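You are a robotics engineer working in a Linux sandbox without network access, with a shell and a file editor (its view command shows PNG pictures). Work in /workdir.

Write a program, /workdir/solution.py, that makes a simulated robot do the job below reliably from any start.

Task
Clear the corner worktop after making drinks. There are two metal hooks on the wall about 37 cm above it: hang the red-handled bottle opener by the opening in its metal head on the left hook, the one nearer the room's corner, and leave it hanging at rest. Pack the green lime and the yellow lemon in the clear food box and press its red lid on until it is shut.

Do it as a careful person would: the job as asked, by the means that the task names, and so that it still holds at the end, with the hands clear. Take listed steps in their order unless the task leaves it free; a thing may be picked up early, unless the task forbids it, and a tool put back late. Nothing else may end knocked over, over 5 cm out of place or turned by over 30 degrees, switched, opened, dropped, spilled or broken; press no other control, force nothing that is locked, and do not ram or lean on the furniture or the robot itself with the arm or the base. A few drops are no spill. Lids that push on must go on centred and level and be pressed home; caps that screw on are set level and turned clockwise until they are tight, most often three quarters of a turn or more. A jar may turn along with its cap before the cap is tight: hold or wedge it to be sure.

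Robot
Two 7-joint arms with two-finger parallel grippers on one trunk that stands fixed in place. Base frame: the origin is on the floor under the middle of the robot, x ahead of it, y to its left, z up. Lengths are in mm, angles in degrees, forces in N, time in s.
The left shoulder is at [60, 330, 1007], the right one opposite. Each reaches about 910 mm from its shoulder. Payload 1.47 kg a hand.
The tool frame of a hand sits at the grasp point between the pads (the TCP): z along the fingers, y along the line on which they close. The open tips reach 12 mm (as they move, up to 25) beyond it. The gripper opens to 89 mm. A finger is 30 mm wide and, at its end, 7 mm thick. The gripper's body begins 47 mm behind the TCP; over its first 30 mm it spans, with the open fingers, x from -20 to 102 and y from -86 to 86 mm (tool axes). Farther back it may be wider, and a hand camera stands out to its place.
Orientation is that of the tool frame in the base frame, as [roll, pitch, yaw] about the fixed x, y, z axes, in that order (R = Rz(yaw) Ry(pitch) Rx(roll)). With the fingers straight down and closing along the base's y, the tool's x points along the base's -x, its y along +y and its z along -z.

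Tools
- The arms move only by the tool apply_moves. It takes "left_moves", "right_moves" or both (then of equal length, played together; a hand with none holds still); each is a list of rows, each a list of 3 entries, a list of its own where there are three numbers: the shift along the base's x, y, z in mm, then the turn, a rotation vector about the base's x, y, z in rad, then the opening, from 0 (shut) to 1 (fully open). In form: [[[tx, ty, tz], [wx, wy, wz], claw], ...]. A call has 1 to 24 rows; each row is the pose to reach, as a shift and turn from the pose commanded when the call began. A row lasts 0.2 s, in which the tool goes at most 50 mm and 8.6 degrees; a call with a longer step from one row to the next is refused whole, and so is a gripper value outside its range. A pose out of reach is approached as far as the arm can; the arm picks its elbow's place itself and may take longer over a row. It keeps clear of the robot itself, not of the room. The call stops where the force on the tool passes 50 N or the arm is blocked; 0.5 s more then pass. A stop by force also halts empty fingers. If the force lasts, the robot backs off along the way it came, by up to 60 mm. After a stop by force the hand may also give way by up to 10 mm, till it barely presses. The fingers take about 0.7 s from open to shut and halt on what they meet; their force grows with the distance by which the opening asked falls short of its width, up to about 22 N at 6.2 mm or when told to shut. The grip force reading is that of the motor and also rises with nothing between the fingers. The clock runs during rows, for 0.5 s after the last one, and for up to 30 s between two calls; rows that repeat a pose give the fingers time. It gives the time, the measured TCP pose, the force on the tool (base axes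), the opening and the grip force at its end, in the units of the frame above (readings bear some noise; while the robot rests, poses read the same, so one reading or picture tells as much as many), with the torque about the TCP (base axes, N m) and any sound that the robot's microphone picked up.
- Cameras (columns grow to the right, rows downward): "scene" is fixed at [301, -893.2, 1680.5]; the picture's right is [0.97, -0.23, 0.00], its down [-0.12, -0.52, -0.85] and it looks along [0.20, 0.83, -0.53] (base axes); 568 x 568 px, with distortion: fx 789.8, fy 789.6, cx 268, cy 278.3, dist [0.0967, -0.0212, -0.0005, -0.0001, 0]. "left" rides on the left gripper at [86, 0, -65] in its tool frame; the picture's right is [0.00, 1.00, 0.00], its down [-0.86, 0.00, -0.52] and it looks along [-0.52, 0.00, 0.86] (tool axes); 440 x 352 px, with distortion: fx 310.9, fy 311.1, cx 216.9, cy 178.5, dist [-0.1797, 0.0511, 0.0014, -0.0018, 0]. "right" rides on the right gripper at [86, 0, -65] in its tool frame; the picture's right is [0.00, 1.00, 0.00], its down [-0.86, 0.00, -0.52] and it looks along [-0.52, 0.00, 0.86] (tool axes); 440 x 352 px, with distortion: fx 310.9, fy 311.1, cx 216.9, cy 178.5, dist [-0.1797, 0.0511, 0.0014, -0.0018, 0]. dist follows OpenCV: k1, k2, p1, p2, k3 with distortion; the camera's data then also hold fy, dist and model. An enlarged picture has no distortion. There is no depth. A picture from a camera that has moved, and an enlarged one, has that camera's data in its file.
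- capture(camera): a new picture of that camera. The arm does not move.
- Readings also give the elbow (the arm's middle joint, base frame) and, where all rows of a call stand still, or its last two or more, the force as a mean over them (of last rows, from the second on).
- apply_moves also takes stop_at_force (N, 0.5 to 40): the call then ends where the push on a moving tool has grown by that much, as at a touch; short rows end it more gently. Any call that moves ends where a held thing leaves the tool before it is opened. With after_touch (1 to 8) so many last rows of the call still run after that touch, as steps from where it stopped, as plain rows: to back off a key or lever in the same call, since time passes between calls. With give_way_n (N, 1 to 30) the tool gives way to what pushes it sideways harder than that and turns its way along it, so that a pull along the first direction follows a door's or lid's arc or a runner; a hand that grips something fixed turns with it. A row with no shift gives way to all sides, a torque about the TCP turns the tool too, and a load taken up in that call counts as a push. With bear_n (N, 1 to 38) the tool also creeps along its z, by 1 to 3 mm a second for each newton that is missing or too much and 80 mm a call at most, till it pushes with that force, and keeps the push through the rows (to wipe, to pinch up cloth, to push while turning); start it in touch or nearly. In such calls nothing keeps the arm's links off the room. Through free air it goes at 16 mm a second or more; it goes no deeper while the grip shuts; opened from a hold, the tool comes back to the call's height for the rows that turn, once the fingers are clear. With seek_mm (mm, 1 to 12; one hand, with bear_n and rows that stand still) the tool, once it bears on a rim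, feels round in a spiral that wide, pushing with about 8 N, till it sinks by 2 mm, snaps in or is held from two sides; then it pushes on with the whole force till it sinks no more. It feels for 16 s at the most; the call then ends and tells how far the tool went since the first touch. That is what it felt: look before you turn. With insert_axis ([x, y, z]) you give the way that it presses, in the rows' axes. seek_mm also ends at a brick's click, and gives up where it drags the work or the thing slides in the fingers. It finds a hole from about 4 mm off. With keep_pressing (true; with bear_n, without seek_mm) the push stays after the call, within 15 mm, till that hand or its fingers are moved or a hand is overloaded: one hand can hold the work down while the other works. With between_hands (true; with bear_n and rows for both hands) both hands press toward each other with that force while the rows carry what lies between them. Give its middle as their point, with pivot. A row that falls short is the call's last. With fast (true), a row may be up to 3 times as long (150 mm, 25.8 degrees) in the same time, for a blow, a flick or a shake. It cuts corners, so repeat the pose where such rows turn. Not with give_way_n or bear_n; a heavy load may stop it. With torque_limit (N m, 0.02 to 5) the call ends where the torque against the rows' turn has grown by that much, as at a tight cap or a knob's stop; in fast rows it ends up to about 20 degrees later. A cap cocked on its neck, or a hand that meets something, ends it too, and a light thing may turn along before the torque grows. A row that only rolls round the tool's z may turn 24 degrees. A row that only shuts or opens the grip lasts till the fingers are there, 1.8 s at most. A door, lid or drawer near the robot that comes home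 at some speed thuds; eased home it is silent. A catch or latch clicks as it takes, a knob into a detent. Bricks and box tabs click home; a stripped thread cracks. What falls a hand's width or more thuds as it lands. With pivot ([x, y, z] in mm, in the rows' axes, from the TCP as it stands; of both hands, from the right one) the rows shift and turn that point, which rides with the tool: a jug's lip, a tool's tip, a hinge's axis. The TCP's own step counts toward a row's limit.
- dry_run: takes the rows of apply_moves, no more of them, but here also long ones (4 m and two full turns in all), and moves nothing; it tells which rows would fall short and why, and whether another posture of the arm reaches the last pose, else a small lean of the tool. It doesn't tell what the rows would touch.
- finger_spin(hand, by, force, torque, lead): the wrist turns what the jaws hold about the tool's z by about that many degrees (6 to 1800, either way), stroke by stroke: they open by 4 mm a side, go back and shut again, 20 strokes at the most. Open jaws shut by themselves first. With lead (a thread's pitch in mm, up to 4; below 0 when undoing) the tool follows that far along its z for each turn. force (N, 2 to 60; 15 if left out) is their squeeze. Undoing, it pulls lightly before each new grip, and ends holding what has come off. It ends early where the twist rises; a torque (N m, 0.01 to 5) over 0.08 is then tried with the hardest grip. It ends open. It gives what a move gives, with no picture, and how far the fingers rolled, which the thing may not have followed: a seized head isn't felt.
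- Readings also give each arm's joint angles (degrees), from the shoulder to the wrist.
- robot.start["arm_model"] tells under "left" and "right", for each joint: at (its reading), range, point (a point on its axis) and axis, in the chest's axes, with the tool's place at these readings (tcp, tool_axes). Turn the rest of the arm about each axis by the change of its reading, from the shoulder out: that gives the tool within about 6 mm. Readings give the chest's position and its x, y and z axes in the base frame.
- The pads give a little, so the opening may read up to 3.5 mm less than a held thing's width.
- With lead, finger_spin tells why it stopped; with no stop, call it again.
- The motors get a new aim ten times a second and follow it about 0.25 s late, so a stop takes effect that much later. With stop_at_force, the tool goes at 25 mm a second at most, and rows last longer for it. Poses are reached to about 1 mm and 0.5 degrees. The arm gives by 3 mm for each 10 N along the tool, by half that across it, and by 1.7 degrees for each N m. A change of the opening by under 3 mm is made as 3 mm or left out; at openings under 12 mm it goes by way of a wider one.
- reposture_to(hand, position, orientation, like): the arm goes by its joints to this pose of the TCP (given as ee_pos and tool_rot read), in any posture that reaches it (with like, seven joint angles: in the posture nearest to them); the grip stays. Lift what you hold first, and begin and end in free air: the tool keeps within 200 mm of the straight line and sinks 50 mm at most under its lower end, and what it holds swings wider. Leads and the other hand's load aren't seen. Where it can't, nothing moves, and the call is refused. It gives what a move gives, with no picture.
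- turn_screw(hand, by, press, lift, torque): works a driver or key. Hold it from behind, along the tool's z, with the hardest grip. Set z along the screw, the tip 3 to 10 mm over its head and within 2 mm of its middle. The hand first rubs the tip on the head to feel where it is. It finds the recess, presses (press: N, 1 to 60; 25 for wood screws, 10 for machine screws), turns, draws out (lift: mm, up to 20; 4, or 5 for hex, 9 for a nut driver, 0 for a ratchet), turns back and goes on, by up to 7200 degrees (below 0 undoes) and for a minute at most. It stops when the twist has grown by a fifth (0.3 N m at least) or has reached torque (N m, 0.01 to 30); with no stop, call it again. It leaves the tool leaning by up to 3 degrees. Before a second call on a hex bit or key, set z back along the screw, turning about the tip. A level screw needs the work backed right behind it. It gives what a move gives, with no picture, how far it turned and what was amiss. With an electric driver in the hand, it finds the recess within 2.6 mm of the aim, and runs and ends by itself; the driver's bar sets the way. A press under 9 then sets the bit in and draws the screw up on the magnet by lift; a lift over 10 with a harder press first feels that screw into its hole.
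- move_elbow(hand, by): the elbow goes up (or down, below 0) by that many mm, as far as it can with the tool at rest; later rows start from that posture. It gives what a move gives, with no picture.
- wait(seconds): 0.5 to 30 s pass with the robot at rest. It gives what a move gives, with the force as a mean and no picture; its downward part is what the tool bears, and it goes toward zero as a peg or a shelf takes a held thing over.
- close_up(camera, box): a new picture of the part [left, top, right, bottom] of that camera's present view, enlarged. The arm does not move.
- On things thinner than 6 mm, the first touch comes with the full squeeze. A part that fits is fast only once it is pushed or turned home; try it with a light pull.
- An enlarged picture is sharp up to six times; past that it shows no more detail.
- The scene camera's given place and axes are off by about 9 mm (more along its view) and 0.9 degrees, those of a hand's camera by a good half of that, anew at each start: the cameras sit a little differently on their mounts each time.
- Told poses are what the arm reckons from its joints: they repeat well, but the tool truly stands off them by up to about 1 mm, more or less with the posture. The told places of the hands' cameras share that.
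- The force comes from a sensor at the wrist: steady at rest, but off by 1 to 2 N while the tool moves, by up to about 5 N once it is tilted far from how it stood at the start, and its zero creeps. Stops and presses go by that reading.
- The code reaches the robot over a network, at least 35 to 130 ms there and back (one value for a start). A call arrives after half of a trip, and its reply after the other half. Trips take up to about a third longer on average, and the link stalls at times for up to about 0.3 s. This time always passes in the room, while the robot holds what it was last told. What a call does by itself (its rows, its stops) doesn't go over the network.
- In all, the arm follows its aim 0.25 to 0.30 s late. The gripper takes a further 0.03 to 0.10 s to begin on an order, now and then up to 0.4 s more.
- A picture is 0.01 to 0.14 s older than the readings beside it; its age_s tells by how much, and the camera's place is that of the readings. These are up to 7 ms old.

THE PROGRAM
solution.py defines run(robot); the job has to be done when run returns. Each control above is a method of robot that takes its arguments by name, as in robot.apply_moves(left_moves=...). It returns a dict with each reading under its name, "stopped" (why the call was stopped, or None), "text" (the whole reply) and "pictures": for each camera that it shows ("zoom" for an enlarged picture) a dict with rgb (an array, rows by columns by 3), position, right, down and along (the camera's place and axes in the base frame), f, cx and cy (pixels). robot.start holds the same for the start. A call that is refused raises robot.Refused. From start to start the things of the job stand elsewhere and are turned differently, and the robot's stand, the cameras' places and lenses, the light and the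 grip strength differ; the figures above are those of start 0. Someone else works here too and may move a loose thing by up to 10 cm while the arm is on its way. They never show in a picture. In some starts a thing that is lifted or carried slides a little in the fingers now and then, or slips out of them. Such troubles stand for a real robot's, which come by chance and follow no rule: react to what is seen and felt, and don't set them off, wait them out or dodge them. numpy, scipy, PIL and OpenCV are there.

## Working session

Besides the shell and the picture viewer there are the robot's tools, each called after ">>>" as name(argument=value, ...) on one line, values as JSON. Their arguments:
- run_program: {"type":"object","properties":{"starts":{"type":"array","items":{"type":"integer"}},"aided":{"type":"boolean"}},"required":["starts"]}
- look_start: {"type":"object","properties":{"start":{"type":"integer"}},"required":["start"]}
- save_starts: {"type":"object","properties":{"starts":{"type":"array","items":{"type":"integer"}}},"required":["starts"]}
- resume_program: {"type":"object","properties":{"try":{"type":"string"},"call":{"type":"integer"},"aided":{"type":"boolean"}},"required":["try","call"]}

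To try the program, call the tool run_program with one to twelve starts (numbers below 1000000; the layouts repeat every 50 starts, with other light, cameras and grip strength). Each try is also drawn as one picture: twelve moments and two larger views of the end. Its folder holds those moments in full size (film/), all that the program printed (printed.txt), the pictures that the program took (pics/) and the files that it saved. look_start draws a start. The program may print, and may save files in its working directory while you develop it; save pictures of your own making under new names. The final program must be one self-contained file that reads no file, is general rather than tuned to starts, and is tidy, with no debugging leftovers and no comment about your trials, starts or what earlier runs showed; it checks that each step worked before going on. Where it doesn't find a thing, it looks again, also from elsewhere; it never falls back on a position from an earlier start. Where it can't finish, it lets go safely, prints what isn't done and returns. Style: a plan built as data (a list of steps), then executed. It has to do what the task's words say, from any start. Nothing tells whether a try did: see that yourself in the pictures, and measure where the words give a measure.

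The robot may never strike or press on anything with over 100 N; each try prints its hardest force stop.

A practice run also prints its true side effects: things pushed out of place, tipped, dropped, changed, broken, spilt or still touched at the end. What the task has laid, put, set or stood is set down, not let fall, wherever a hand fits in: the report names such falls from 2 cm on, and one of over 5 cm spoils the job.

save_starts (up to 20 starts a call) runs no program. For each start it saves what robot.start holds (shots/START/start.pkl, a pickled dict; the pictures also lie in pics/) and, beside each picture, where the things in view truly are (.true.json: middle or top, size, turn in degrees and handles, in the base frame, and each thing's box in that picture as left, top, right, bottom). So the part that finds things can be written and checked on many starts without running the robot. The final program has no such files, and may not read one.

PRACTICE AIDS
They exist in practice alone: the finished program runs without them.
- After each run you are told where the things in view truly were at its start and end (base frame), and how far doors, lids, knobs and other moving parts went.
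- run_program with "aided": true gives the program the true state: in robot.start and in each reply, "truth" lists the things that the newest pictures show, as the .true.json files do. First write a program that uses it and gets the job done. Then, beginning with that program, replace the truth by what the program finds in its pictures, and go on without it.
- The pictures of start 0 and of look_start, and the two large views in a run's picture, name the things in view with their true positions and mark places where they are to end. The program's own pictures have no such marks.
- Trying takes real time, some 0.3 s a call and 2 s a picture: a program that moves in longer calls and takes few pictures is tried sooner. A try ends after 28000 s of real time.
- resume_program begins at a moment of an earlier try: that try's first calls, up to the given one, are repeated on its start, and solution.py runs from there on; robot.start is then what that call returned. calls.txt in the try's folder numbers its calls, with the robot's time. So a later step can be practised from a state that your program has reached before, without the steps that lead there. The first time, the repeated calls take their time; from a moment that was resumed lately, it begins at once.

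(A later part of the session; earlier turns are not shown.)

```bash
cd /workdir && cat src/60_find.py src/65_cell.py
```

```text
# ---------------------------------------------------------------- finding things

MAP_STEP = 3.0
WORKTOP_AREA = ((-WORKTOP_DEPTH - 40, -900), (0, 0))
HOOK_AREA = ((60, 330), (660, 520))


def measure_mount(picture):
    """Where the camera sits on the hand, told by the outline of the fingers before a light wall."""
    def tip_edges(change, reach):
        picture.arm.mount = nudged(CAMERA_MOUNT, change)
        found = Edges(picture, finger_parts(picture.opening), picture.tool, reach, hidden_too=True)
        found.keep(found.points[:, 2] > tip_reach(picture.opening) - 22)
        return found

    def camera(change):
        return picture.tool @ nudged(CAMERA_MOUNT, change)

    def contrast(change):
        uv = picture.pixels(picture.tool.outer(edges.points), camera(change))
        inside, outside = picture.colours(np.array([uv - 4 * edges.normals, uv + 4 * edges.normals])) @ GREY
        return np.mean((outside - inside) / (outside + inside + 10))

    def misses(change):
        return edges.misses(picture.tool, camera(change))

    edges = tip_edges(np.zeros(6), 2)
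    best = max(np.mgrid[-16:17:2, -16:17:2, -28:29:4, :1, :1, :1].reshape(6, -1).T.astype(float), key=contrast)
    for reach in (6, 4, 2, 2):
        edges = tip_edges(best, reach)
        best = settle(misses, edges.weights, best, MOUNT_SPREAD, 0.6 * reach)
    return Fit(nudged(CAMERA_MOUNT, best), support(misses(best), edges.weights, 1.5), 1)


def plane_view(picture, plane, area, step):
    """The picture drawn onto a part of a plane: the points in the plane's frame, their colours, which are seen."""
    (x0, y0), (x1, y1) = area
    grid = np.mgrid[x0:x1:step, y0:y1:step, :1].transpose(1, 2, 3, 0)[:, :, 0]
    uv = picture.pixels(plane.outer(grid))
    return grid, picture.colours(uv), picture.shows(uv)


def fit_room(pictures, guess, reach):
    """Fit the dark worktop's outline: the tops of the upstands and the front edge."""
    back, side = np.linspace(-750, 0, 26), np.linspace(-WORKTOP_DEPTH, BACK_WALL, 20)
    cloud = ([(BACK_WALL, y, UPSTAND_HEIGHT) for y in back] + [(x, 0, UPSTAND_HEIGHT) for x in side]
             + [(-WORKTOP_DEPTH, y, 0) for y in back])
    return fit(pictures, [Part(np.array(cloud), DARK)], guess, (30, 30, 0, 0, 0, 0.05), reach, 2.0)


def find_room(pictures):
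    """Find the corner as two straight edges, square to each other, from the dark worktop to the light walls."""
    places, slopes = [], []
    for picture in pictures:
        plane = Pose((WORKTOP_HEIGHT + UPSTAND_HEIGHT) * Z)
        grid, colours, seen = plane_view(picture, plane, ((0, -900), (1400, 900)), 5.0)
        slope = np.stack(np.gradient(cv2.GaussianBlur(-darkness(colours), (0, 0), 1.0)), axis=-1)
        steep = ndimage.binary_erosion(seen, iterations=4) & (np.linalg.norm(slope, axis=-1) > 0.15)
        places.append(grid[steep][:, :2])
        slopes.append(slope[steep])
    places, slopes = np.vstack(places), np.vstack(slopes)

    def wall(angle, nearest, farthest):
        normal = heading(angle)[:2]
        weights = (slopes @ normal) * (unit(slopes) @ normal > 0.95)
        votes, bins = np.histogram(places @ normal, np.arange(nearest, farthest, 5.0), weights=weights)
        votes = ndimage.gaussian_filter1d(votes, 1.5)
        return votes.max(), bins[votes.argmax()] + 2.5

    found = []
    for yaw in np.radians(np.arange(-75, 76)):
        (back, x), (side, y) = wall(yaw, WORKTOP_DEPTH + 100, 1300), wall(yaw + np.pi / 2, 100, 1100)
        found.append((back * side, yaw, about(2, yaw) @ [x - BACK_WALL, y, WORKTOP_HEIGHT]))
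    _, yaw, corner = max(found, key=lambda entry: entry[0])
    return fit_room(pictures, level(corner, yaw), 25)


@cache
def stencil(thing, yaw):
    """A filter that answers with the contrast between a band inside the thing's outline and one outside it."""
    size = int((thing.half[0] + 30) / MAP_STEP)
    corners = (thing.parts[0].cloud @ about(2, yaw).T)[:, 1::-1] / MAP_STEP + size
    inside = cv2.fillConvexPoly(np.zeros((2 * size + 1,) * 2), cv2.convexHull(np.int32(16 * corners)), 1, shift=4) > 0
    inner = inside & ~ndimage.binary_erosion(inside, iterations=4)
    outer = ndimage.binary_dilation(inside, iterations=4) & ~inside
    return np.float32(inner / inner.sum() - outer / outer.sum())


def patches(picture, thing, plane, area, yaws, count):
    """Poses on a plane where the picture shows patches of the thing's size and colour, the best first."""
    plane = plane @ Pose(thing.rim_height * Z)
    grid, colours, seen = plane_view(picture, plane, area, MAP_STEP)
    if seen.sum() < 100:
        return []
    tint = thing.parts[0].look.tint(colours)
    tint = np.float32(np.clip(tint - np.percentile(tint[seen], 35), 0, 1) * seen)
    scores = np.array([cv2.filter2D(tint, -1, stencil(thing, yaw), borderType=cv2.BORDER_CONSTANT) for yaw in yaws])
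    found = []
    while len(found) < count and scores.max() > 0.15:
        k, i, j = np.unravel_index(scores.argmax(), scores.shape)
        found.append(plane @ level(grid[i, j] - thing.rim_height * Z, yaws[k]))
        alike = np.abs(wrap(yaws - yaws[k], np.pi)) < 0.6
        scores[alike[:, None, None] & (np.linalg.norm(grid - grid[i, j], axis=-1) < thing.half[1])] = 0
    return found


def search(picture, thing, room):
    """The best fit of a thing that lies flat anywhere on the worktop."""
    plane = room @ Pose(thing.half[2] * Z)
    fits = []
    for guess in patches(picture, thing, plane, WORKTOP_AREA, np.arange(18) * np.pi / 18, 3):
        ends = [guess @ level(s * 26 * X, np.pi * (s < 0)) for s in (1, -1)] if thing is OPENER else [guess]
        fits += [fit([picture], thing.parts, end, thing.spread, 15, thing.roughness) for end in ends]
    return max(fits, key=lambda f: f.merit, default=Fit(plane))


def find_hooks(picture, room):
    """The hooks' plates from the corner outward, with their z axes out of the wall and their y axes up."""
    wall = room @ Pose(BACK_WALL * X, np.column_stack([-Y, Z, -X]))
    fits = [fit([picture], PLATE.parts, guess, PLATE.spread, 12, PLATE.roughness)
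            for guess in patches(picture, PLATE, wall, HOOK_AREA, np.zeros(1), 4)]
    return sorted((f.pose for f in fits if f.merit > 0.5), key=lambda pose: wall.inner(pose.p)[0])


# ---------------------------------------------------------------- what the robot knows

SURE = 0.6              # the merit of a fit that is believed
BOX_FLOOR = 4.0
LOOSE = (20, 20, 15, 0.3, 0.3, 0.3)
HELD = {OPENER: (6, 1, 3, 0.15, 0.12, 0.03), LID: (5, 1, 1.5, 0.04, 0.1, 0.02),
        LIME: (6, 1.5, 2, 0, 0.15, 0.2), LEMON: (6, 1.5, 2, 0, 0.15, 0.2)}
LOOKOUTS = [(-270, -200), (-270, -520), (-400, -350), (-130, -130), (-130, -450), (-430, -130), (-400, -700)]


def views(targets, directions, distances):
    """Ways to poses from which the camera sees a target in the part of its picture that the fingers leave free."""
    aim = (CAMERA_MOUNT @ Pose(np.zeros(3), turn(0.12 * X))).inverse()
    return [(0, [Pose(target - distance * unit(direction), axes(direction, np.cross(direction, Z + 0.01 * X))
                      @ about(2, roll)) @ aim])
            for target, direction, distance, roll in product(targets, directions, distances, np.arange(12) * np.pi / 6)]


def lies_flat(thing, pose):
    return abs(pose.p[2] - WORKTOP_HEIGHT - thing.half[2]) < 9 and abs(pose.R[2, 0]) < 0.15


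class Cell:
    """The robot, and what it has found out about its surroundings."""

    def __init__(self, robot):
        self.robot, self.readings = robot, dict(robot.start)
        self.rng = np.random.default_rng(0)
        self.arms = {side: Arm(self, side) for side in SIDES}
        self.overviews = [Picture(robot.start["pictures"][side], self.arms[side]) for side in SIDES]
        self.room = None
        self.hook = None        # the middle of the hook's plate, with the room's axes
        self.poses = {}         # where each thing was last seen
        self.missing = {}       # where things were last that have to be searched for
        self.snaps = 0

    def call(self, name, **arguments):
        reply = getattr(self.robot, name)(**arguments)
        self.readings.update(reply)
        self.snaps += "snap" in (reply.get("heard") or "")
        return reply

    def lose(self, thing, pose):
        self.poses.pop(thing, None)
        self.missing[thing] = pose

    def in_box(self, point):
        return BOX in self.poses and bool((np.abs(self.poses[BOX].inner(point)) < (70, 35, 25)).all())

    def laid(self, thing, pose):
        """The pose in which a thing lies flat at this place."""
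        floor = WORKTOP_HEIGHT + BOX_FLOOR * (thing in FRUIT and self.in_box(pose.p))
        return level([*pose.p[:2], floor + thing.half[2]], pose.yaw)

    def clearances(self, balls, ignore=()):
        """The room between balls and the walls, and between them and the loose things."""
        points, radii = balls[..., :3], balls[..., 3]
        walls = furniture_distance(self.room.inner(points) + 6 * Z) - radii
        loose = [thing.distance(pose.inner(points)) - radii for thing, pose in self.poses.items() if thing not in ignore]
        return walls.min(), np.min(loose, initial=FAR)

    def look(self, arm):
        """Take a picture, and measure in it how the load sits in the hand."""
        arm.call("wait", seconds=0.5)
        picture = Picture(self.call("capture", camera=arm.side)["pictures"][arm.side], arm)
        if thing := arm.held:
            found = max((fit([picture], thing.parts, arm.pose @ arm.in_hand, HELD[thing], reach, thing.roughness)
                         for reach in (4, 10)), key=lambda f: f.support)
            if found.support < 0.45:
                raise Setback(f"the {thing.name} does not sit in the hand as it should")
            arm.in_hand = arm.pose.inverse() @ found.pose
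            picture.hide(thing.parts, found.pose)
        return picture

    def spot(self, picture, thing, least=SURE):
        """Look for a thing in a picture and note where it is. Tells whether it was seen."""
        last = self.poses.get(thing)
        if last and not lies_flat(thing, last):
            found = fit([picture], thing.parts, last, LOOSE, 12, thing.roughness)
        else:
            guesses = [last, search(picture, thing, self.room).pose] if last else [search(picture, thing, self.room).pose]
            found = max((fit([picture], thing.parts, self.laid(thing, guess), thing.spread, 8, thing.roughness)
                         for guess in guesses), key=lambda f: f.merit)
        if found.merit < least:
            return False
        reversed_ = last and thing is not OPENER and found.pose.R[:, 0] @ last.R[:, 0] < 0
        pose = found.pose @ level(np.zeros(3), np.pi) if reversed_ else found.pose
        self.poses[thing] = self.laid(thing, pose) if thing is not LID and lies_flat(thing, pose) else pose
        return True

    def look_from(self, ways_for, target):
        """Take a picture with the arm that is at work or else the nearer one, whichever gets to one of its ways."""
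        arms = sorted(self.arms.values(), key=lambda arm: (arm.resting, np.linalg.norm(arm.kin.shoulder - target)))
        for arm in arms:
            try:
                arm.move(ways_for(arm))
                return self.look(arm)
            except Setback:
                if arm is arms[-1]:
                    raise

    def look_down(self, target, distances=(330, 400), turned=0.0):
        def ways_for(arm):
            outward = about(2, turned) @ unit((target - arm.kin.shoulder) * [1, 1, 0])
            return views([target], [slope * outward - Z for slope in (0.3, 0.7)], distances)

        return self.look_from(ways_for, target)

    def find(self, thing):
        """Unless it is known where a thing is, look for it: first where it last was, then all over the worktop."""
        if thing in self.poses:
            return
        targets = [self.room.outer([x, y, 20]) for x, y in LOOKOUTS]
        if thing in self.missing:
            x, y, _ = self.room.inner(self.missing[thing].p)
            targets.insert(0, self.room.outer([min(x, -100), min(y, -100), 20]))
        for target in targets:
            picture = self.look_down(target)
            for other in THINGS:
                if other is not thing and other in self.poses and lies_flat(other, self.poses[other]):
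                    self.spot(picture, other)
            if self.spot(picture, thing):
                return
        raise Setback(f"the {thing.name} is nowhere to be seen")
```

```bash
cd /workdir && cat src/70_handle.py src/80_steps.py
```

```text
# ---------------------------------------------------------------- picking up and setting down

LIFT = 85.0
OVERSHOOT = 6.0         # how far a move that feels for a touch aims beyond it
HANDY_PLACE = np.array([480.0, 50.0])


def leaning_holds(thing, point, depth, rolls, pitches, yaws):
    """Holds as (cost, tool pose in the thing's frame), with the finger tips up to depth beyond a point of it."""
    fingers = np.vstack([hand_balls(thing.width + more) for more in (0, 16)])
    for roll, pitch, yaw in product({*rolls, *np.negative(rolls)}, {*pitches, *np.negative(pitches)}, yaws):
        R = Rotation.from_euler("ZXY", [yaw, roll, pitch], degrees=True).as_matrix() @ FINGERS_DOWN
        tool = Pose(np.array(point, float), R).backed(tip_reach(thing.width) - depth)
        balls = moved(tool, fingers)
        short = max((balls[:, 3] - balls[:, 2]).max() + 1.3 - thing.half[2], 0) / -R[2, 2]
        if short <= max(depth - 3, 0):
            yield 0.035 * abs(roll) + 0.06 * abs(pitch) + 1.5 * (yaw % 180 != 0), tool.backed(short)


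@cache
def holds(thing):
    if thing is OPENER:
        return list(leaning_holds(thing, (-15, 0, 0), 9.5, (0, 7, 14, 21), (0, 15, 30, 45), (0, 180)))
    if thing is LID:
        return [hold for y, (x, yaw) in product((-42.5, 42.5), ((12, 0), (-12, 180)))
                for hold in leaning_holds(thing, (x, y, 5), 0, (0,), (0, 12), (yaw,))]
    yaws = range(0, 360, 45) if thing is LIME else (0, 25, 155, 180, 205, 335)
    return list(leaning_holds(thing, (0, 0, 0), 10, (0, 15, 30, 45), (0, 12, 30, 45), yaws))


def approach(tool):
    """The poses on the way to a grip, and the one to which the thing is lifted."""
    return [tool.backed(50).shifted(65 * Z), tool.backed(50), tool, tool.shifted(LIFT * Z)]


@dataclass
class Grasp:
    arm: Arm
    hold: Pose
    opening: float


def crowding(cell, thing, hold, opening):
    """What it costs that the hand comes near to other things in this grip."""
    tool = cell.poses[thing] @ hold
    balls = np.array([moved(tool.backed(distance), hand_balls(opening)) for distance in (0, 15, 30, 50)])
    walls, loose = cell.clearances(balls, [thing])
    return 0.1 * (max(7 - walls, 0) ** 2 + max(5 - loose, 0) ** 2) if walls > 3 and loose > -6 else np.inf


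def choose_grasp(cell, thing, onward):
    """The best grasp from which the thing can go one of the ways that onward gives for its pose in the hand."""
    options = []
    for cost, hold in holds(thing):
        crowd, opening = min((crowding(cell, thing, hold, thing.width + spare) + (22 - spare) / 8, thing.width + spare)
                             for spare in (22, 14, 8))
        options.append((cost + crowd, hold, opening))
    least, best = np.inf, None
    for cost, hold, opening in sorted(options, key=lambda option: option[0]):
        in_hand, ways = hold.inverse(), None
        for arm in cell.arms.values():
            if cost + 2 * GOOD_POSTURE >= least:
                return best
            reach, posture = Space(arm, opening, NO_LOAD).best_posture(approach(cell.poses[thing] @ hold), arm.q)
            if cost + reach < least:
                ways = onward(in_hand) if ways is None else ways
                loaded = Space(arm, thing.width, moved(in_hand, thing.balls))
                more, poses, _ = loaded.best_way(ways, posture, least - cost - reach)
                if poses:
                    least, best = cost + reach + more, Grasp(arm, hold, opening)
    return best


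def stays(cell, arm, thing, within):
    """Look at a thing and what lies near it. Tells whether it is still within that many mm of where it was."""
    picture, before = cell.look(arm), cell.poses[thing]
    for other, pose in list(cell.poses.items()):
        if other is not thing and lies_flat(other, pose) and pose.gap(before)[0] < 250:
            cell.spot(picture, other, 0.7)
    if not cell.spot(picture, thing):
        cell.lose(thing, before)
        return False
    distance, angle = cell.poses[thing].gap(before)
    return distance < within and angle * (thing.half[0] - thing.half[1]) < within


def take(cell, thing, grasp):
    """Grip and lift a thing. Tells whether that was done; it is not if the thing has been moved."""
    arm = grasp.arm
    crowd = crowding(cell, thing, grasp.hold, grasp.opening)
    arm.grip(grasp.opening)
    way_out = arm.move([(0, approach(cell.poses[thing] @ grasp.hold))])[:1]
    try:
        for within in (15, 8):
            if not stays(cell, arm, thing, within) or crowding(cell, thing, grasp.hold, grasp.opening) > crowd + 2:
                return False
            above, near, tool, _ = approach(cell.poses[thing] @ grasp.hold)
            way_out = [near, above]
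            if arm.feel(near, 5, 10) > 2:
                raise Setback(f"something is in the way above the {thing.name}")
        overshoot = OVERSHOOT * (thing is LID)
        if arm.feel(tool.backed(-overshoot), 1.5 if thing is LID else 4) > overshoot + 4:
            raise Setback(f"the fingers do not get round the {thing.name}")
        arm.grip(0)
        if not 0.75 < arm.width / thing.width < 1.27:
            arm.grip(grasp.opening)
            raise Setback(f"the fingers did not catch the {thing.name}")
        arm.held, arm.in_hand = thing, arm.pose.inverse() @ cell.poses.pop(thing)
        way_out = [arm.pose.shifted(LIFT * Z)]
    finally:
        arm.retreat(way_out)
    cell.look(arm)
    return True


def release(cell, arm, spare):
    """Open the hand by that much and back away from the thing."""
    cell.poses[arm.held], arm.held = arm.pose @ arm.in_hand, None
    arm.grip(min(arm.width + spare, FULL_OPENING))
    arm.retreat(approach(arm.pose)[1::-1])


def setting_ways(cell, thing, in_hand):
    """Ways to set a thing down on a free place of the worktop that is easy to reach."""
    ways = []
    for x, y in product(range(-420, -150, 45), range(-640, -130, 45)):
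        place = cell.room.outer([x, y, thing.half[2]])
        free = cell.clearances(np.append(place, thing.half[0])[None], [thing])[1]
        if free > 25:
            cost = np.linalg.norm(place[:2] - HANDY_PLACE) / 100 + max(60 - free, 0) / 20
            tools = [level(place, yaw) @ in_hand.inverse() for yaw in np.arange(8) * np.pi / 4]
            ways += [(cost, [tool.shifted(LIFT * Z), tool]) for tool in tools]
    return sorted(ways, key=lambda way: way[0])[:96]


def set_down(cell, arm):
    """Lower the load onto a free place, or where there is no way to one, straight down, and let go on touch."""
    thing = arm.held
    try:
        arm.move(setting_ways(cell, thing, arm.in_hand))
    except Setback:
        if not arm.held:
            raise
    height = (arm.pose @ arm.in_hand).p[2] - WORKTOP_HEIGHT - thing.half[2]
    arm.feel(arm.pose.shifted(-(height + 2 * OVERSHOOT) * Z), 2)
    release(cell, arm, 16)


def pick_up(cell, thing, onward):
    """Pick a thing up so that it can go its way. If no grasp allows that, move it to a handier place first."""
    for _ in range(6):
        cell.find(thing)
        suited = choose_grasp(cell, thing, onward)
        grasp = suited or choose_grasp(cell, thing, partial(setting_ways, cell, thing))
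        if grasp is None:
            cell.lose(thing, cell.poses[thing])
            raise Setback(f"no hand can get at the {thing.name}")
        if take(cell, thing, grasp):
            if suited:
                return grasp.arm
            set_down(cell, grasp.arm)
    raise Setback(f"the {thing.name} could not be picked up")


# ---------------------------------------------------------------- getting one's bearings

def find_corner(cell):
    if cell.room:
        for arm in cell.arms.values():
            arm.glide(Pose(arm.pose.p, turn(0.3 * Z) @ arm.pose.R))
            arm.rest = arm.q
            cell.overviews.append(cell.look(arm))
    found = find_room(cell.overviews)
    cell.room = found.pose
    if found.support < 0.15:
        raise Setback("the corner of the worktop is not to be made out")


def ready_arm(side, cell):
    """Measure where the arm's camera sits, look the corner over with it and choose a place for the arm to rest."""
    arm, room = cell.arms[side], cell.room
    arm.grip(FULL_OPENING)
    y = {"left": -200, "right": -420}[side] + cell.rng.uniform(-60, 60)
    arm.move(views([room.outer([0, y, 240])], [room.R @ [1, s, -0.2] for s in (0, 0.4)], [280]))
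    found = measure_mount(cell.look(arm))
    arm.mount = found.pose if found.support > SURE else CAMERA_MOUNT
    if found.support <= SURE:
        raise Setback(f"the {side} fingers are not to be made out")
    arm.move(views([room.outer([-200, -200, 0])], [room.R @ [x, y, -1] for x, y in ((0.5, 0.5), (0.6, 0))], [480]))
    cell.overviews.append(cell.look(arm))
    pictures = [picture for picture in cell.overviews if picture.arm.mount is not CAMERA_MOUNT]
    cell.room = fit_room(pictures, room, 25).pose
    outward = 1 if side == "left" else -1
    arm.move([(0, [Pose(np.array([x, outward * y, 1300.0]), axes(-Z, -X))]) for x, y in ((250, 350), (200, 280))])
    arm.rest = arm.q


def find_things(cell):
    for thing, picture in product(THINGS, cell.overviews):
        if thing not in cell.poses:
            cell.spot(picture, thing, 0.7)


# ---------------------------------------------------------------- the bottle opener

RING_BAR = 67.0         # where, along the opener, its head bears on the hook
HANGING = Pose(np.array([-20.0, 0, -114]), axes(-X, Z))
# The head's way onto the hook, from the middle of the plate: into the wall, up, and the opener's lean in degrees.
THREADING = [(-150, 15, 80), (-55, 5, 55), (-22, -5, 55), (-22, -40, 55), (-21, -41, 32), (-21, -41, 8), (-20, -52, 8)]


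def find_left_hook(cell):
    room = cell.room

    def look_at(target, slants, distance):
        ways = views([target], [room.R @ [1, y, z] for y, z in product(slants, (0, -0.3))], [distance])
        return cell.look_from(lambda arm: ways, target)

    middle = room.outer([0, cell.rng.uniform(-380, -320), 410])
    plates = find_hooks(look_at(middle, (0, -0.3, 0.3), 430), room)
    if len(plates) < 2:
        raise Setback("the two hooks are not to be seen")
    pictures = [look_at(plates[0].p, slants, 200) for slants in ((-0.5, -0.2), (0.3, 0.6))]
    found = fit(pictures, PLATE.parts, plates[0], PLATE.spread, 10, PLATE.roughness)
    if found.merit < SURE:
        raise Setback("the left hook is not to be made out")
    cell.hook = Pose(found.pose.p, room.R)


def hanging_ways(cell, in_hand):
    if in_hand.R[0, 0] < 0:
        return []
    ways = []
    for swing in (0, -0.25, 0.25):
        poses = [cell.hook @ level([x, 0, z], swing) @ Pose(np.zeros(3), about(1, np.radians(lean)) @ HANGING.R)
                 @ Pose(-RING_BAR * X) @ in_hand.inverse() for x, z, lean in THREADING]
        if cell.clearances(np.array([moved(pose, hand_balls(45)) for pose in poses]), THINGS)[0] > 5:
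            ways.append((4 * abs(swing), poses + approach(poses[-1])[1::-1]))
    return ways


def thread(arm, way):
    """Pass the opener's head over the hook and lower it. Tells whether the hook bears it; if not, backs out."""
    way_out = []
    try:
        for before, pose in zip(way, way[1:-1]):
            way_out.insert(0, before)
            if arm.feel(pose, 3, 5) > 3:
                return False
        way_out.insert(0, way[-2])
        if arm.feel(way[-1], 1.5, 1) < 2:
            return False
        way_out = []
        return True
    finally:
        arm.retreat(way_out)


def hang_opener(cell):
    arm = pick_up(cell, OPENER, partial(hanging_ways, cell))
    for _ in range(3):
        arm.move(hanging_ways(cell, arm.in_hand))
        cell.look(arm)
        if thread(arm, arm.move(hanging_ways(cell, arm.in_hand))[:len(THREADING)]):
            return release(cell, arm, 24)
    raise Setback("the opener does not get onto the hook")


def opener_hangs(cell):
    if OPENER in cell.poses and cell.poses[OPENER].p[2] < WORKTOP_HEIGHT + 2 * CLUTTER_HEIGHT:
        return False
    pose = cell.poses[OPENER] = cell.hook @ HANGING
    ways = views([pose.p], [cell.room.R @ [1, y, -0.3] for y in (0, -0.4, 0.4)], [260])
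    picture = cell.look_from(lambda arm: ways, pose.p)
    for count in range(20):
        found = fit([picture], OPENER.parts[:1], pose, (8, 15, 5, 0, 0.05, 0.2), 20, OPENER.roughness)
        if found.merit < SURE or found.pose.gap(cell.poses[OPENER])[0] > 25:
            break
        if count and found.pose.gap(pose)[0] < 1:
            return True
        pose, picture = found.pose, cell.look(picture.arm)
    cell.lose(OPENER, cell.missing.get(OPENER, pose))
    return False


# ---------------------------------------------------------------- the fruit

RELEASE_GAP = 6.0


def placings(cell, fruit, in_hand, width):
    """Tool poses that put a fruit on the box's floor, the best place for each turn of the hand: (cost, pose)."""
    box = cell.poses[BOX]
    others = [moved(box.inverse() @ cell.poses[other], other.balls) for other in FRUIT
              if other is not fruit and other in cell.poses and cell.in_box(cell.poses[other].p)]
    load = moved(in_hand, fruit.balls)
    balls = np.vstack([load, hand_balls(width + RELEASE_GAP)[len(PALM_BALLS):]])
    places = np.mgrid[-45:46:1.5, -4:5:2, :1].reshape(3, -1).T
    found = []
    for yaw in np.radians(np.arange(0, 360, 10)):
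        R = about(2, yaw) @ FINGERS_DOWN
        tool = Pose(-R @ in_hand.p, R)
        tool = tool.shifted(((load[:, 3] - tool.outer(load[:, :3])[:, 2]).max() + BOX_FLOOR - BOX.half[2]) * Z)
        points = tool.outer(balls[:, :3]) + places[:, None]
        distance = np.minimum.reduce([tub_distance(points)] + [ball_distance(other, points) + 1 for other in others])
        room = (distance - balls[:, 3]).min(axis=1)
        cost = 0.12 * np.maximum(4.5 - room, 0) ** 2
        if fruit is LIME and not others:
            cost += 0.2 * np.maximum(40 - np.abs(places[:, 0]), 0)
        for end in (-1, 1):
            k = np.where(end * places[:, 0] >= 0, cost - 0.001 * room, np.inf).argmin()
            if room[k] > -4:
                found.append((cost[k], box @ tool.shifted(places[k])))
    return found


def packing_ways(cell, fruit, in_hand, width=None):
    """Ways from a pose with a view of the box, over it and down into it."""
    if abs(in_hand.R[2, 0]) > 0.3 or (fruit is LEMON and abs(in_hand.R[1, 0]) > 0.3):
        return []
    ways = []
    for cost, tool in placings(cell, fruit, in_hand, width or fruit.width):
        ahead = tool.inner(cell.poses[BOX].p)[0]
        lookout = tool.shifted((LIFT + 30) * Z + (ahead - 65) * tool.R[:, 0])
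        ways.append((cost - ahead / 100, [lookout, tool.shifted(LIFT * Z), tool]))
    return sorted(ways, key=lambda way: way[0])[:24]


def box_stays(cell, arm, least=SURE):
    """Look at the box and what is in it. Tells whether it is about where it was; if it is not seen, looks again."""
    before = cell.poses[BOX]
    packed = {fruit: before.inverse() @ cell.poses[fruit] for fruit in FRUIT
              if fruit in cell.poses and cell.in_box(cell.poses[fruit].p)}
    picture = cell.look(arm)
    if not cell.spot(picture, BOX, least):
        arm.move([(rise / -100, [arm.pose.shifted(rise * Z)]) for rise in (140, 90, 40)])
        picture = cell.look(arm)
        if not cell.spot(picture, BOX):
            cell.lose(BOX, before)
            raise Setback("the food box is not to be seen")
        before = None
    for fruit, pose in packed.items():
        cell.poses[fruit] = cell.poses[BOX] @ pose
        cell.spot(picture, fruit, 0.7)
    return before is not None and np.all(np.less(cell.poses[BOX].gap(before), (12, 0.12)))


def pack(fruit, cell):
    cell.find(BOX)
    arm = pick_up(cell, fruit, partial(packing_ways, cell, fruit))
    for _ in range(5):
        way = arm.move(packing_ways(cell, fruit, arm.in_hand, arm.width))
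        if not box_stays(cell, arm):
            continue

        def nearest():
            tools = placings(cell, fruit, arm.in_hand, arm.width)
            return min(tools, key=lambda t: t[0] + np.dot(t[1].gap(way[-1]), (0.05, 3)), default=(0, way[-1]))[1]

        arm.move([(0, [nearest().shifted(LIFT * Z)])])
        if not box_stays(cell, arm, 0.45):
            continue
        tool = nearest()
        above = arm.move([(0, [tool.shifted(LIFT * Z), tool])])[0]
        try:
            landed = arm.feel(tool.shifted(-OVERSHOOT * Z), 2) < OVERSHOOT + 7
        except Setback:
            arm.retreat([above])
            raise
        if landed:
            return release(cell, arm, RELEASE_GAP)
        arm.retreat([above])
    raise Setback(f"the {fruit.name} does not get down into the box")


def is_packed(fruit, cell):
    """Whether the fruit lies in the box, and if it is the first, leaves room for the second."""
    cell.find(BOX)
    picture = cell.look_down(cell.poses[BOX].p, (240, 290))
    for thing in (BOX, fruit):
        if not cell.spot(picture, thing):
            if thing in cell.poses:
                cell.lose(thing, cell.poses[thing])
            return False
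    if not cell.in_box(cell.poses[fruit].p):
        return False
    if fruit is LIME:
        upright = min(holds(LEMON), key=lambda hold: hold[0])[1]
        return any(cost < 4 for cost, _ in placings(cell, LEMON, upright.inverse(), LEMON.width))
    return cell.spot(picture, LIME) and cell.in_box(cell.poses[LIME].p)


# ---------------------------------------------------------------- the lid

SEATED = 31.0           # the lid's middle above the box's, when it lies on but is not yet shut
RECESS = 4.4            # the floor of the lid's recess above its middle
# The lid's way onto the box: how far to the side away from the hand, and how high.
LANDING = [(92, 90), (40, 30), (0, 25), (0, 0)]
TRIALS = [(0, 0), (0, 0), (1.5, 0), (-1.5, 0), (0, 1.5), (0, -1.5)]


def covering_ways(cell, in_hand):
    side = -np.sign(in_hand.inverse().p[1])
    return [(0, [cell.poses[BOX] @ level(SEATED * Z, yaw) @ Pose(np.array([0, side * y, z])) @ in_hand.inverse()
                 for y, z in LANDING]) for yaw in (0, np.pi)]


def put_lid_on(cell):
    cell.find(BOX)
    arm = pick_up(cell, LID, partial(covering_ways, cell))

    def way():
        return min((poses for _, poses in covering_ways(cell, arm.in_hand)), key=lambda poses: poses[0].gap(arm.pose)[1])

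    for _ in range(4):
        arm.move(covering_ways(cell, arm.in_hand))
        if box_stays(cell, arm, 0.5):
            break
    for x, y in TRIALS:
        arm.glide(way()[1])
        if not box_stays(cell, arm, 0.45):
            raise Setback("the food box has been moved")
        shift = cell.poses[BOX].R @ [x, y, 0]
        _, _, above, seated = (pose.shifted(shift) for pose in way())
        try:
            arm.feel(above, 3, 8)
            left = arm.feel(seated.shifted(-OVERSHOOT * Z), 2, 2)
        except Setback:
            arm.retreat([above.shifted(40 * Z)])
            raise
        if abs(left - OVERSHOOT) < 3.5:
            return release(cell, arm, 12)
        arm.retreat([above])
    raise Setback("the lid does not settle on the box")


def lid_lies_on(cell):
    cell.find(BOX) if BOX not in cell.poses else None
    seated = cell.poses[BOX] @ Pose(SEATED * Z)
    picture = cell.look_down(seated.p, (220, 280))
    found = fit([picture], LID.parts, seated, (5, 5, 2, 0.05, 0.05, 0.05), 8, LID.roughness)
    distance, angle = found.pose.gap(seated)
    if found.merit > 0.7 and distance < 5 and angle < 0.06:
        cell.poses[LID] = found.pose
        return True
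    if LID in cell.poses and not lies_flat(LID, cell.poses[LID]):
        cell.lose(LID, cell.poses[LID])
    return False


def press_lid(cell):
    """Press the lid's middle with the shut fingers, harder each time, till it snaps."""
    top = cell.poses[BOX].outer((SEATED + RECESS) * Z)
    tools = [Pose(top, about(2, yaw) @ FINGERS_DOWN).backed(tip_reach(0)) for yaw in np.arange(8) * np.pi / 4]
    ways = [(0, [tool.backed(40), tool.backed(-OVERSHOOT)]) for tool in tools]
    arm = min(cell.arms.values(), key=lambda arm: Space(arm, 0, NO_LOAD).best_way(ways, arm.q)[0] + arm.resting)
    arm.grip(0)
    above, deepest = arm.move(ways)
    try:
        if abs(arm.feel(deepest, 2, 2) - OVERSHOOT) > 3.5:
            raise Setback("the lid does not lie level on the box")
        for force in (15, 26, 38):
            if not cell.snaps:
                arm.rows([arm.pose] * 10, bear_n=force)
    finally:
        arm.retreat([above.backed(40)])


def lid_is_shut(cell):
    return cell.snaps > 0 and lid_lies_on(cell)


def withdraw_hands(cell):
    for arm in sorted(cell.arms.values(), key=lambda arm: arm.resting):
        arm.withdraw()


# ---------------------------------------------------------------- the plan

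@dataclass
class Step:
    name: str
    act: Callable
    check: Callable = None      # a look at the result, where the act does not check it itself
    needs: tuple = ()           # the steps that must have worked before


BEARINGS = ("find the corner", "ready the right arm", "ready the left arm")
PLAN = [
    Step("find the corner", find_corner),
    Step("ready the right arm", partial(ready_arm, "right"), needs=BEARINGS[:1]),
    Step("ready the left arm", partial(ready_arm, "left"), needs=BEARINGS[:2]),
    Step("look the worktop over", find_things, needs=BEARINGS),
    Step("find the left hook", find_left_hook, needs=BEARINGS),
    Step("hang the bottle opener", hang_opener, opener_hangs, ("find the left hook",)),
    Step("pack the lime", partial(pack, LIME), partial(is_packed, LIME), BEARINGS),
    Step("pack the lemon", partial(pack, LEMON), partial(is_packed, LEMON), BEARINGS),
    Step("put the lid on", put_lid_on, lid_lies_on, ("pack the lime", "pack the lemon")),
    Step("press the lid shut", press_lid, lid_is_shut, ("put the lid on",)),
    Step("withdraw the hands", withdraw_hands, needs=BEARINGS[:1]),
]
ATTEMPTS = 6


def attempt(cell, action):
    """Do something; if it goes wrong, say so and set down what a hand holds. Tells whether it worked."""
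    try:
        return action(cell) is not False
    except (Setback, cell.robot.Refused) as setback:
        print(f"Setback: {setback}.")
    for arm in cell.arms.values():
        if arm.held:
            try:
                set_down(cell, arm)
            except (Setback, cell.robot.Refused) as setback:
                print(f"Setback: {setback}.")
    return False


def carry_out(cell, step):
    for _ in range(ATTEMPTS):
        worked = attempt(cell, step.act)
        if attempt(cell, step.check) if step.check else worked:
            return True
    return False


def run(robot):
    cell, done = Cell(robot), set()
    for step in PLAN:
        if done.issuperset(step.needs) and carry_out(cell, step):
            done.add(step.name)
        else:
            print(f"Not done: {step.name}.")
```

```bash
cd /workdir && cat tmp/wrap.py tmp/lg.py tmp/ed.py && grep -v LAYOUTS tmp/exp.py | cut -c1-200 | head -60 && ls tmp runs shots | head -150
```

```text
# ================================================================ development wrapper
import pickle as _pk, time as _tm, traceback as _tb
np.set_printoptions(precision=1,suppress=True,linewidth=170)
_LOG=[]; _TRUE={}; _T0=_tm.time()
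import re as _re, builtins as _bi
_F=open('dev.txt','w')
def _w(*a): _F.write(_re.sub(r'(?<=\S) +',' ',' '.join(map(str,a))).replace('[ ','[')+'\n'); _F.flush()
def print(*a,**k): _bi.print(*a); _w(*a)
def _p(c,*a): _w('%6.1f'%c.readings['t'],*a)
_call=Cell.call
def _call2(s,name,**kw):
    was={x:a.pose for x,a in s.arms.items()}
    try: rep=_call(s,name,**kw)
    except s.robot.Refused as e: _p(s,'   REFUSED',name,str(e)[:150]); raise
    if name=='capture':
        _TRUE.clear(); _TRUE.update({t['name']:t for t in rep.get('truth') or []})
        a=s.arms[kw['camera']]
        _LOG.append(dict(data=rep['pictures'][a.side],side=a.side,readings={k:v for k,v in s.readings.items() if k not in('pictures','truth','arm_model')},truth=dict(_TRUE),
            mount=(a.mount.p,a.mount.R),room=s.room and (s.room.p,s.room.R),poses={t.name:(p.p,p.R) for t,p in s.poses.items()},held=a.held and (a.held.name,a.in_hand.p,a.in_hand.R)))
    elif rep.get('heard') or (rep.get('stopped') and 'as much as was asked' not in rep['stopped']): _p(s,'   !',name,rep.get('stopped'),rep.get('heard'))
    return rep
Cell.call=_call2
def _err(th,pose):
    t=_TRUE.get(th.name)
    if not t or 'centre' not in t: return ''
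    return 'err %s %.0f°'%(pose.p-t['centre'],np.degrees(wrap(pose.yaw-np.radians(t['yaw']),2*np.pi if th is OPENER else np.pi)))
_fit=fit; _last=[]
def fit(*a,**k):
    f=_fit(*a,**k); _last.append(f); del _last[:-2]; return f
_spot=Cell.spot
def _spot2(s,pic,th,*a):
    old=s.poses.get(th); ok=_spot(s,pic,th,*a); f=max(_last,key=lambda f:f.merit) if old and lies_flat(th,old) else _last[-1]
    if ok or (f.seen>.5 and (not a or a[0]<.6)): _p(s,'    #%d'%(len(_LOG)-1),th.name,'seen' if ok else 'NOT SEEN','%.2f/%.2f'%(f.support,f.seen),f.pose.p,'moved %.0f'%f.pose.gap(old)[0] if old else '',_err(th,f.pose))
    return ok
Cell.spot=_spot2
_look=Cell.look
def _look2(s,arm,*a,**k):
    try: return _look(s,arm,*a,**k)
    finally:
        if arm.held: _p(s,'    #%d'%(len(_LOG)-1),'in hand %.2f'%max(f.support for f in _last),arm.in_hand.p,np.degrees(turn_vector(arm.in_hand.R)),'w',arm.width,_err(arm.held,arm.pose@arm.in_hand))
Cell.look=_look2
_cg=choose_grasp
def choose_grasp(c,th,on):
    t=_tm.time(); g=_cg(c,th,on); _p(c,'  grasp',th.name,g and (g.arm.side,(c.poses[th]@g.hold).R[:,2].round(2).tolist(),g.opening),'%.1fs'%(_tm.time()-t)); return g
_feel=Arm.feel
def _feel2(s,goal,force,*a):
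    r=_feel(s,goal,force,*a)
    if r>1.6: _p(s.cell,'   feel left %.1f'%r,s.pose.p-goal.p,s.pose.p,s.read('force'))
    return r
Arm.feel=_feel2
_travel=Arm.travel
def _travel2(s,goal):
    t=s.cell.readings['t']; n=len(s.shunned); r=_travel(s,goal)
    if not r or len(s.shunned)>n or s.held: _p(s.cell,'   travel',s.side,r,'shunned',len(s.shunned)-n,'%.0fs'%(s.cell.readings['t']-t),np.degrees(goal))
    return r
Arm.travel=_travel2
_mm=measure_mount
def measure_mount(p):
    f=_mm(p); _w('   mount %.2f'%f.support,f.pose.p-CAMERA_MOUNT.p); return f
_co=carry_out
def carry_out(c,step):
    _p(c,'STEP',step.name,'(real %.0fs)'%(_tm.time()-_T0)); r=_co(c,step)
    if 'corner' in step.name or 'ready' in step.name: _p(c,'   room',c.room.p,'%.2f'%np.degrees(c.room.yaw))
    if 'hook' in step.name and r: _p(c,'   hook',c.hook.p,c.room.inner(c.hook.p))
    return r
_run=run
def run(robot):
    try: _run(robot)
    except Exception: print(_tb.format_exc())
    finally: _pk.dump(({k:v for k,v in robot.start.items()},_LOG),open('log.pkl','wb')); print('END real %.0fs'%(_tm.time()-_T0))
import pickle,time,glob,sys,types
exec(''.join(open(f).read() for f in sorted(glob.glob('/workdir/src/*.py'))))
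sys.path.insert(0,'/workdir/tmp'); import geo; from mont import mont
np.set_printoptions(precision=1,suppress=True,linewidth=170)
_s=open('/workdir/tmp/vz.py').read(); exec(_s[_s.index('def trueroom'):_s.index('MOUNTS=')]); exec(_s[_s.index('def rect('):])
BY={t.name:t for t in THINGS}
def load(run):
    st,L=pickle.load(open(glob.glob(f'/workdir/runs/{run}/log.pkl')[0],'rb')); P=[]
    final={e['side']:Pose(*e['mount']) for e in L}
    for e in L:
        a=FakeArm(e['side']); a.mount=final[e['side']]; p=a.pic(e['data'],e['readings']); p.truth=e['truth']; p.t=e['readings']['t']
        p.room=e['room'] and Pose(*e['room']); p.poses={BY[n]:Pose(*v) for n,v in e['poses'].items()}; p.held=e['held'] and (BY[e['held'][0]],Pose(*e['held'][1:])); P.append(p)
    return st,P
def tp(p,th):
    t=p.truth.get(th.name); return t and level(t['centre'],np.radians(t['yaw']))
def show(run,ids,cols=3,sc=1,g=0.7,overlay=True):
    st,P=load(run); ims=[]
    for i in ids:
        p=P[i]; items=[(t.parts,q) for t,q in p.poses.items()]+([(p.held[0].parts,p.tool@p.held[1])] if p.held else [])
        im=draw(p,items if overlay else [],sc,g); cv2.putText(im,'#%d %s t=%.0f'%(i,p.arm.side,p.t),(3,12),0,0.45,(0,255,255)); ims.append(im)
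    mont(ims,cols,'/workdir/tmp/m1.png',1)
if __name__=='__main__': show(sys.argv[1],eval('['+sys.argv[2]+']'),*(eval(a) for a in sys.argv[3:]))
def sub(f,a,b,n=1):
    import glob
    f=glob.glob('/workdir/src/%s*'%f)[0] if f[0].isdigit() else '/workdir/'+f
    s=open(f).read(); assert a in s,(f,a); open(f,'w').write(s.replace(a,b,n))
def between(f,a,b,new):
    import glob
    f=glob.glob('/workdir/src/%s*'%f)[0] if f[0].isdigit() else '/workdir/'+f
    s=open(f).read(); i=s.index(a); j=s.index(b,i) if b else len(s); open(f,'w').write(s[:i]+new+s[j:])

def setup(robot):
    """Experiment set-up from the true state."""
    c=Cell(robot); c.room=true_room(robot); T={t['name']:t for t in robot.start['truth']}
    for th in THINGS:
        if th.name in T: c.poses[th]=level(T[th.name]['centre'],np.radians(T[th.name]['yaw']))
    c.poses.setdefault(LID,c.room@Pose(np.array([-368,-582,13.])))
    return c
def park(c,side):
    a=c.arms[side]; a.move([(0,[Pose(np.array([x,(1 if side=='left' else -1)*y,1300.]),axes(-Z,-X))]) for x,y in ((250,350),(200,280))]); a.rest=a.q
def peek(c,a,th):
    c.call('capture',camera=a.side); t=_TRUE.get(th.name); return t and (t['centre'],t['yaw'],t['tilt'])
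def true_room(robot):
    T={t['name']:t for t in robot.start['truth']}
runs:
002_start1
005_start0
006_start10
007_start24
008_start13
009_start18
010_start7
011_start18
012_start7
013_start7
014_start18
015_start7
016_start18
017_start18
018_start18
019_start18
020_start0
020_start10
020_start13
020_start18
020_start24
020_start7
021_start10
022_start18
023_start10
023_start18
023_start24
023_start7
024_start10
024_start18
024_start24
025_start0
026_start0
026_start1
026_start13
026_start7
027_start0

shots:
0
1
10
1039
11
12
13
139
14
15
16
17
18
19
2
20
21
22
23
24
25
26
27
28
29
3
30
31
32
33
34
35
36
37
38
39
4
40
41
42
43
44
45
46
47
48
49
5
50
51
6
7
8
89
9

tmp:
base.py
build.sh
c1.py
c2.py
c3.py
c4.py
c5.py
c6.py
c7.py
c8.py
d1.py
dev.py
ed.py
exp.py
fing.pkl
fing2.pkl
geo.py
kin.py
lg.py
lib.py
m1.png
mk.sh
model.py
mont.py
mounts.pkl
mounts3.pkl
o1.txt
o2.txt
ov.py
plot.py
sh.py
t.py
t1.py
t10.py
t2.py
t3.py
t4.py
t5.py
t6.py
t7.py
t8.py
t9.py
v1.py
v2.py
vz.py
wrap.py
x1.py
```

View /workdir/runs/026_start0/film.png

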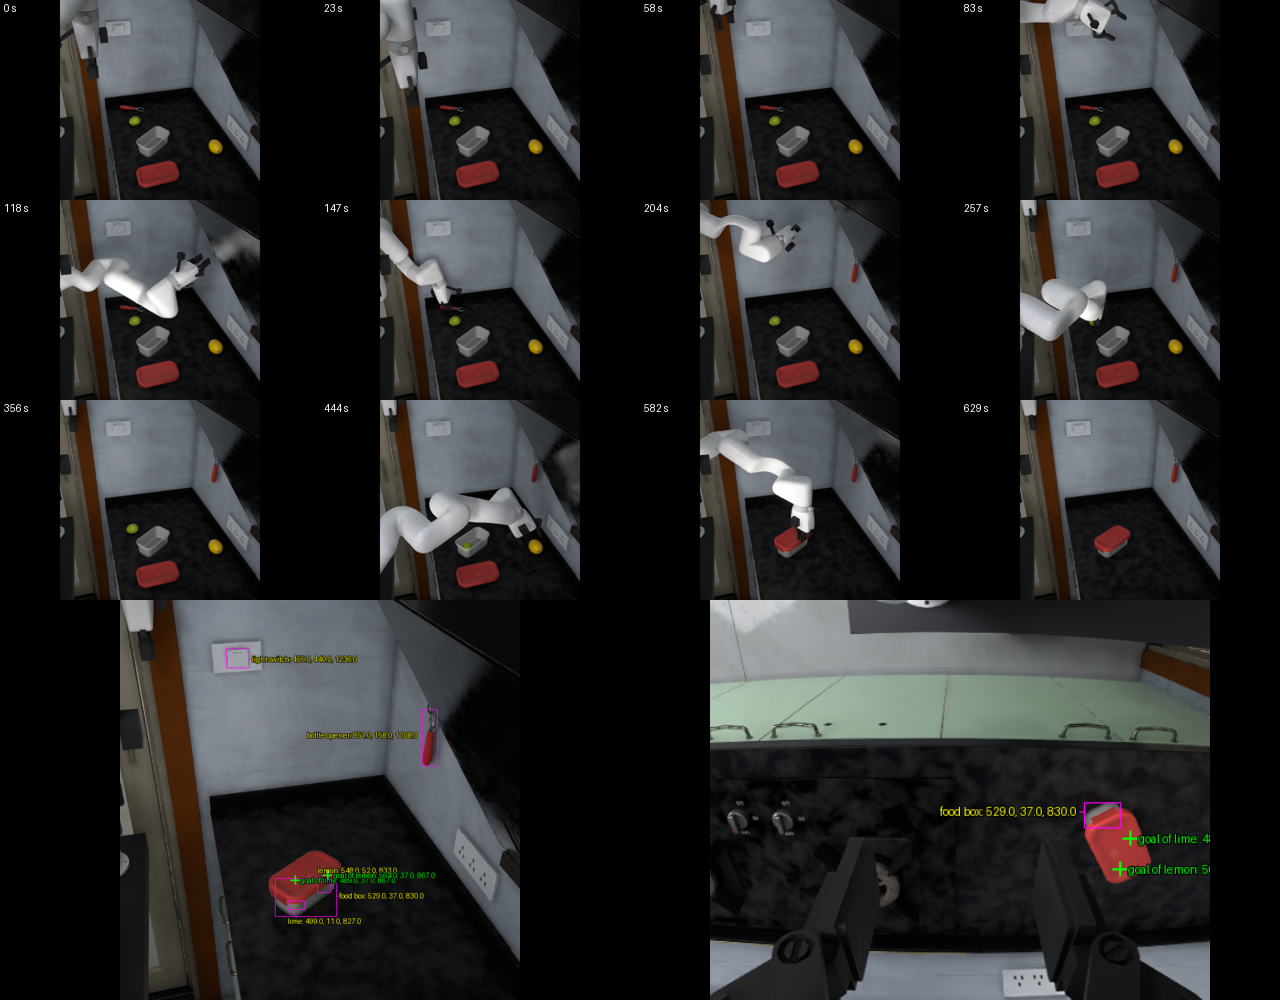

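```bash
cd /workdir && cat runs/026_start13/dev.txt | cut -c1-190 | head -150; sed -n '/def trueroom/,$p' tmp/vz.py | head -70; cat tmp/geo.py | head -40
```

```text
def trueroom(s):
    if s%50==39:
        R=about(2,np.radians(-45)); return Pose(np.array([856.5,-491,800])+R@np.array([877-853,452-158,0]),R)
    return Pose(np.array([877,452,800.])+geo.offset(s%50))
class FakeArm:
    def __init__(s,side): s.side=side; s.mount=CAMERA_MOUNT
    read=Arm.read; pose=Arm.pose
    def pic(s,data,rep,told=False):
        s.cell=s; s.readings=rep; p=Picture(data,s); p.raw=data['rgb']
        if told: p.tool=Pose(data['position'],np.column_stack([data[k] for k in('right','down','along')]))@CAMERA_MOUNT.inverse()
        return p
def loadrun(run,told=False):
    st,LOG=pickle.load(open(glob.glob(f'/workdir/runs/{run}*/log.pkl')[0],'rb')); A={x:FakeArm(x) for x in SIDES}; P={}
    for tag,d,rep,tr in LOG:
        x=min(SIDES,key=lambda x:abs(np.linalg.norm(d['position']-rep[x+'_ee_pos'])-108)); P[tag]=A[x].pic(d,rep,told); P[tag].truth={t['name']:t for t in tr or []}
    return A,P
def draw(p,items,sc=2,g=0.7,reach=None,crop=None):
    im=cv2.resize(np.ascontiguousarray(p.raw[...,::-1]),None,fx=sc,fy=sc,interpolation=cv2.INTER_CUBIC); im=(255*(im/255.)**g).astype(np.uint8); pts=[]
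    for parts,pose in items:
        for part in parts:
            uv=p.pixels(p.outline(pose.outer(part.cloud),3)[0]); pts.append(uv)
            for u in uv: cv2.circle(im,tuple((((u+.5)*sc-.5)*16).astype(int).tolist()),12,(0,255,0),-1,cv2.LINE_AA,4)
    if crop and pts:
        m=(np.vstack(pts).min(0)+np.vstack(pts).max(0))/2*sc; im=cv2.getRectSubPix(im,crop,tuple(m.tolist()))
    return im
def bundle(obs,x0,spread,reaches=(10,6,4,3,2,2)):
    """obs(x) -> list of (picture,parts,pose,mount,hidden_too); free shape fit by distance to outline."""
    x=np.zeros(len(x0)); x0=np.array(x0,float)
    for reach in reaches:
        E=[]
        for p,parts,pose,mount,h in obs(x0+x):
            p.arm.mount=mount; e=Edges(p,parts,pose,reach,h is True or callable(h))
            if callable(h): e.weights=e.weights*h(e.points)
            k=e.weights>0.05; E.append((e.edges[k],e.weights[k]))
        def misses(x):
            out=[]
            for (p,parts,pose,mount,h),(ed,w) in zip(obs(x0+x),E):
                p.arm.mount=mount; best=np.full(len(ed),1e9)
                for part in parts:
                    c=pose.outer(part.cloud); L=p.camera.inner(c); idx=cv2.convexHull(np.float32(1000*L[:,:2]/L[:,2:]),returnPoints=False).ravel()
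                    a=c[idx]; b=np.roll(a,-1,0); n=np.ceil(np.linalg.norm(b-a,axis=1)/6).astype(int); pts=np.vstack([np.linspace(a[i],b[i],n[i],endpoint=False) for i in range(len(a))])
                    A=p.pixels(pts); D=np.roll(A,-1,0)-A; rel=ed[:,None]-A; t=np.clip((rel*D).sum(2)/((D*D).sum(1)+1e-12),0,1); d=np.linalg.norm(rel-t[...,None]*D,axis=2); k=d.argmin(1); r=np.arange(len(ed))
                    best=np.minimum(best,d[r,k]*np.sign(rel[r,k,0]*D[k,1]-rel[r,k,1]*D[k,0]))
                out.append(best)
            misses.parts=out; return np.concatenate(out)
        x=settle(misses,np.concatenate([w for _,w in E]),x,spread,0.6*reach)
    misses(x); print('median miss',np.array([np.median(np.abs(m)) if len(m) else -1 for m in misses.parts])); return x0+x
MOUNTS={k:Pose(*v) for k,v in pickle.load(open('/workdir/tmp/mounts3.pkl','rb')).items()}
def loadcal(run,s):
    A,P=loadrun(run)
    for x in SIDES: A[x].mount=MOUNTS[s,x]
    for p in P.values():
        p.hidden[:]=0
        p.hide(finger_parts(p.opening)+knuckle_parts(p.opening),p.tool)
    return A,P
def rect(p,pose,xr,yr,sc=6,g=0.7,grid=10):
    xs=np.arange(xr[0],xr[1],1/sc); ys=np.arange(yr[1],yr[0],-1/sc); G=np.stack(np.broadcast_arrays(xs[None],ys[:,None],0.),-1)
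    im=cv2.remap(np.ascontiguousarray(p.raw[...,::-1]),np.float32(p.pixels(pose.outer(G))),None,cv2.INTER_CUBIC); im=(255*(im/255.)**g).astype(np.uint8)
    for x in range(-200,500,grid):
        for y in range(-200,500,grid):
            u,v=int(round((x-xr[0])*sc)),int(round((yr[1]-y)*sc)); cv2.drawMarker(im,(u,v),(0,255,255) if x and y else (0,0,255),0,5)
        cv2.putText(im,str(x),(int((x-xr[0])*sc)-8,10),0,0.35,(0,255,0)); cv2.putText(im,str(x),(0,int((yr[1]-x)*sc)+3),0,0.35,(0,255,0))
    return im
import sys,json; sys.path.insert(0,'/workdir/tmp')
from kin import *
np.set_printoptions(precision=1,suppress=True,linewidth=150)
def truth(s):
    T={}
    for c in ['scene','left','right']:
        for t in json.load(open(f'/workdir/shots/{s}/pics/000_{c}.true.json'))['things']: T[t['name']]=t
    return T
def offset(s):
    T=truth(s)
    if 'left corner hook' in T: return np.array(T['left corner hook']['top'])-[853,158,1172]
    if 'light switch' in T: return np.array(T['light switch']['centre'])-[455,440,1236]
    return np.array(T['lid']['centre'])-[509,-130,813]
def load(s): return pickle.load(open(f'/workdir/shots/{s}/start.pkl','rb'))
def roompic(s,c):
    p=dict(load(s)['pictures'][c]); p['position']=p['position']-offset(s); return p
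def ray(pic,u,v):
    K=np.array([[pic['f'],0,pic['cx']],[0,pic.get('fy',pic['f']),pic['cy']],[0,0,1]])
    x,y=cv2.undistortPoints(np.array([[[u,v]]],float),K,np.array(pic.get('dist',[0.]*5),float))[0,0]
    d=pic['along']+x*pic['right']+y*pic['down']; return d/np.linalg.norm(d)
def hit(pic,u,v,ax,val):
    d=ray(pic,u,v); return pic['position']+d*(val-pic['position'][ax])/d[ax]
def tri(*obs):
    A=np.zeros((3,3));b=np.zeros(3)
    for pic,u,v in obs:
        d=ray(pic,u,v); M=np.eye(3)-np.outer(d,d); A+=M; b+=M@pic['position']
    X=np.linalg.solve(A,b); return X,[round(float(np.linalg.norm(np.cross(ray(p,u,v),X-p['position']))),1) for p,u,v in obs]cat: runs/026_start13/dev.txt: No such file or directory
```

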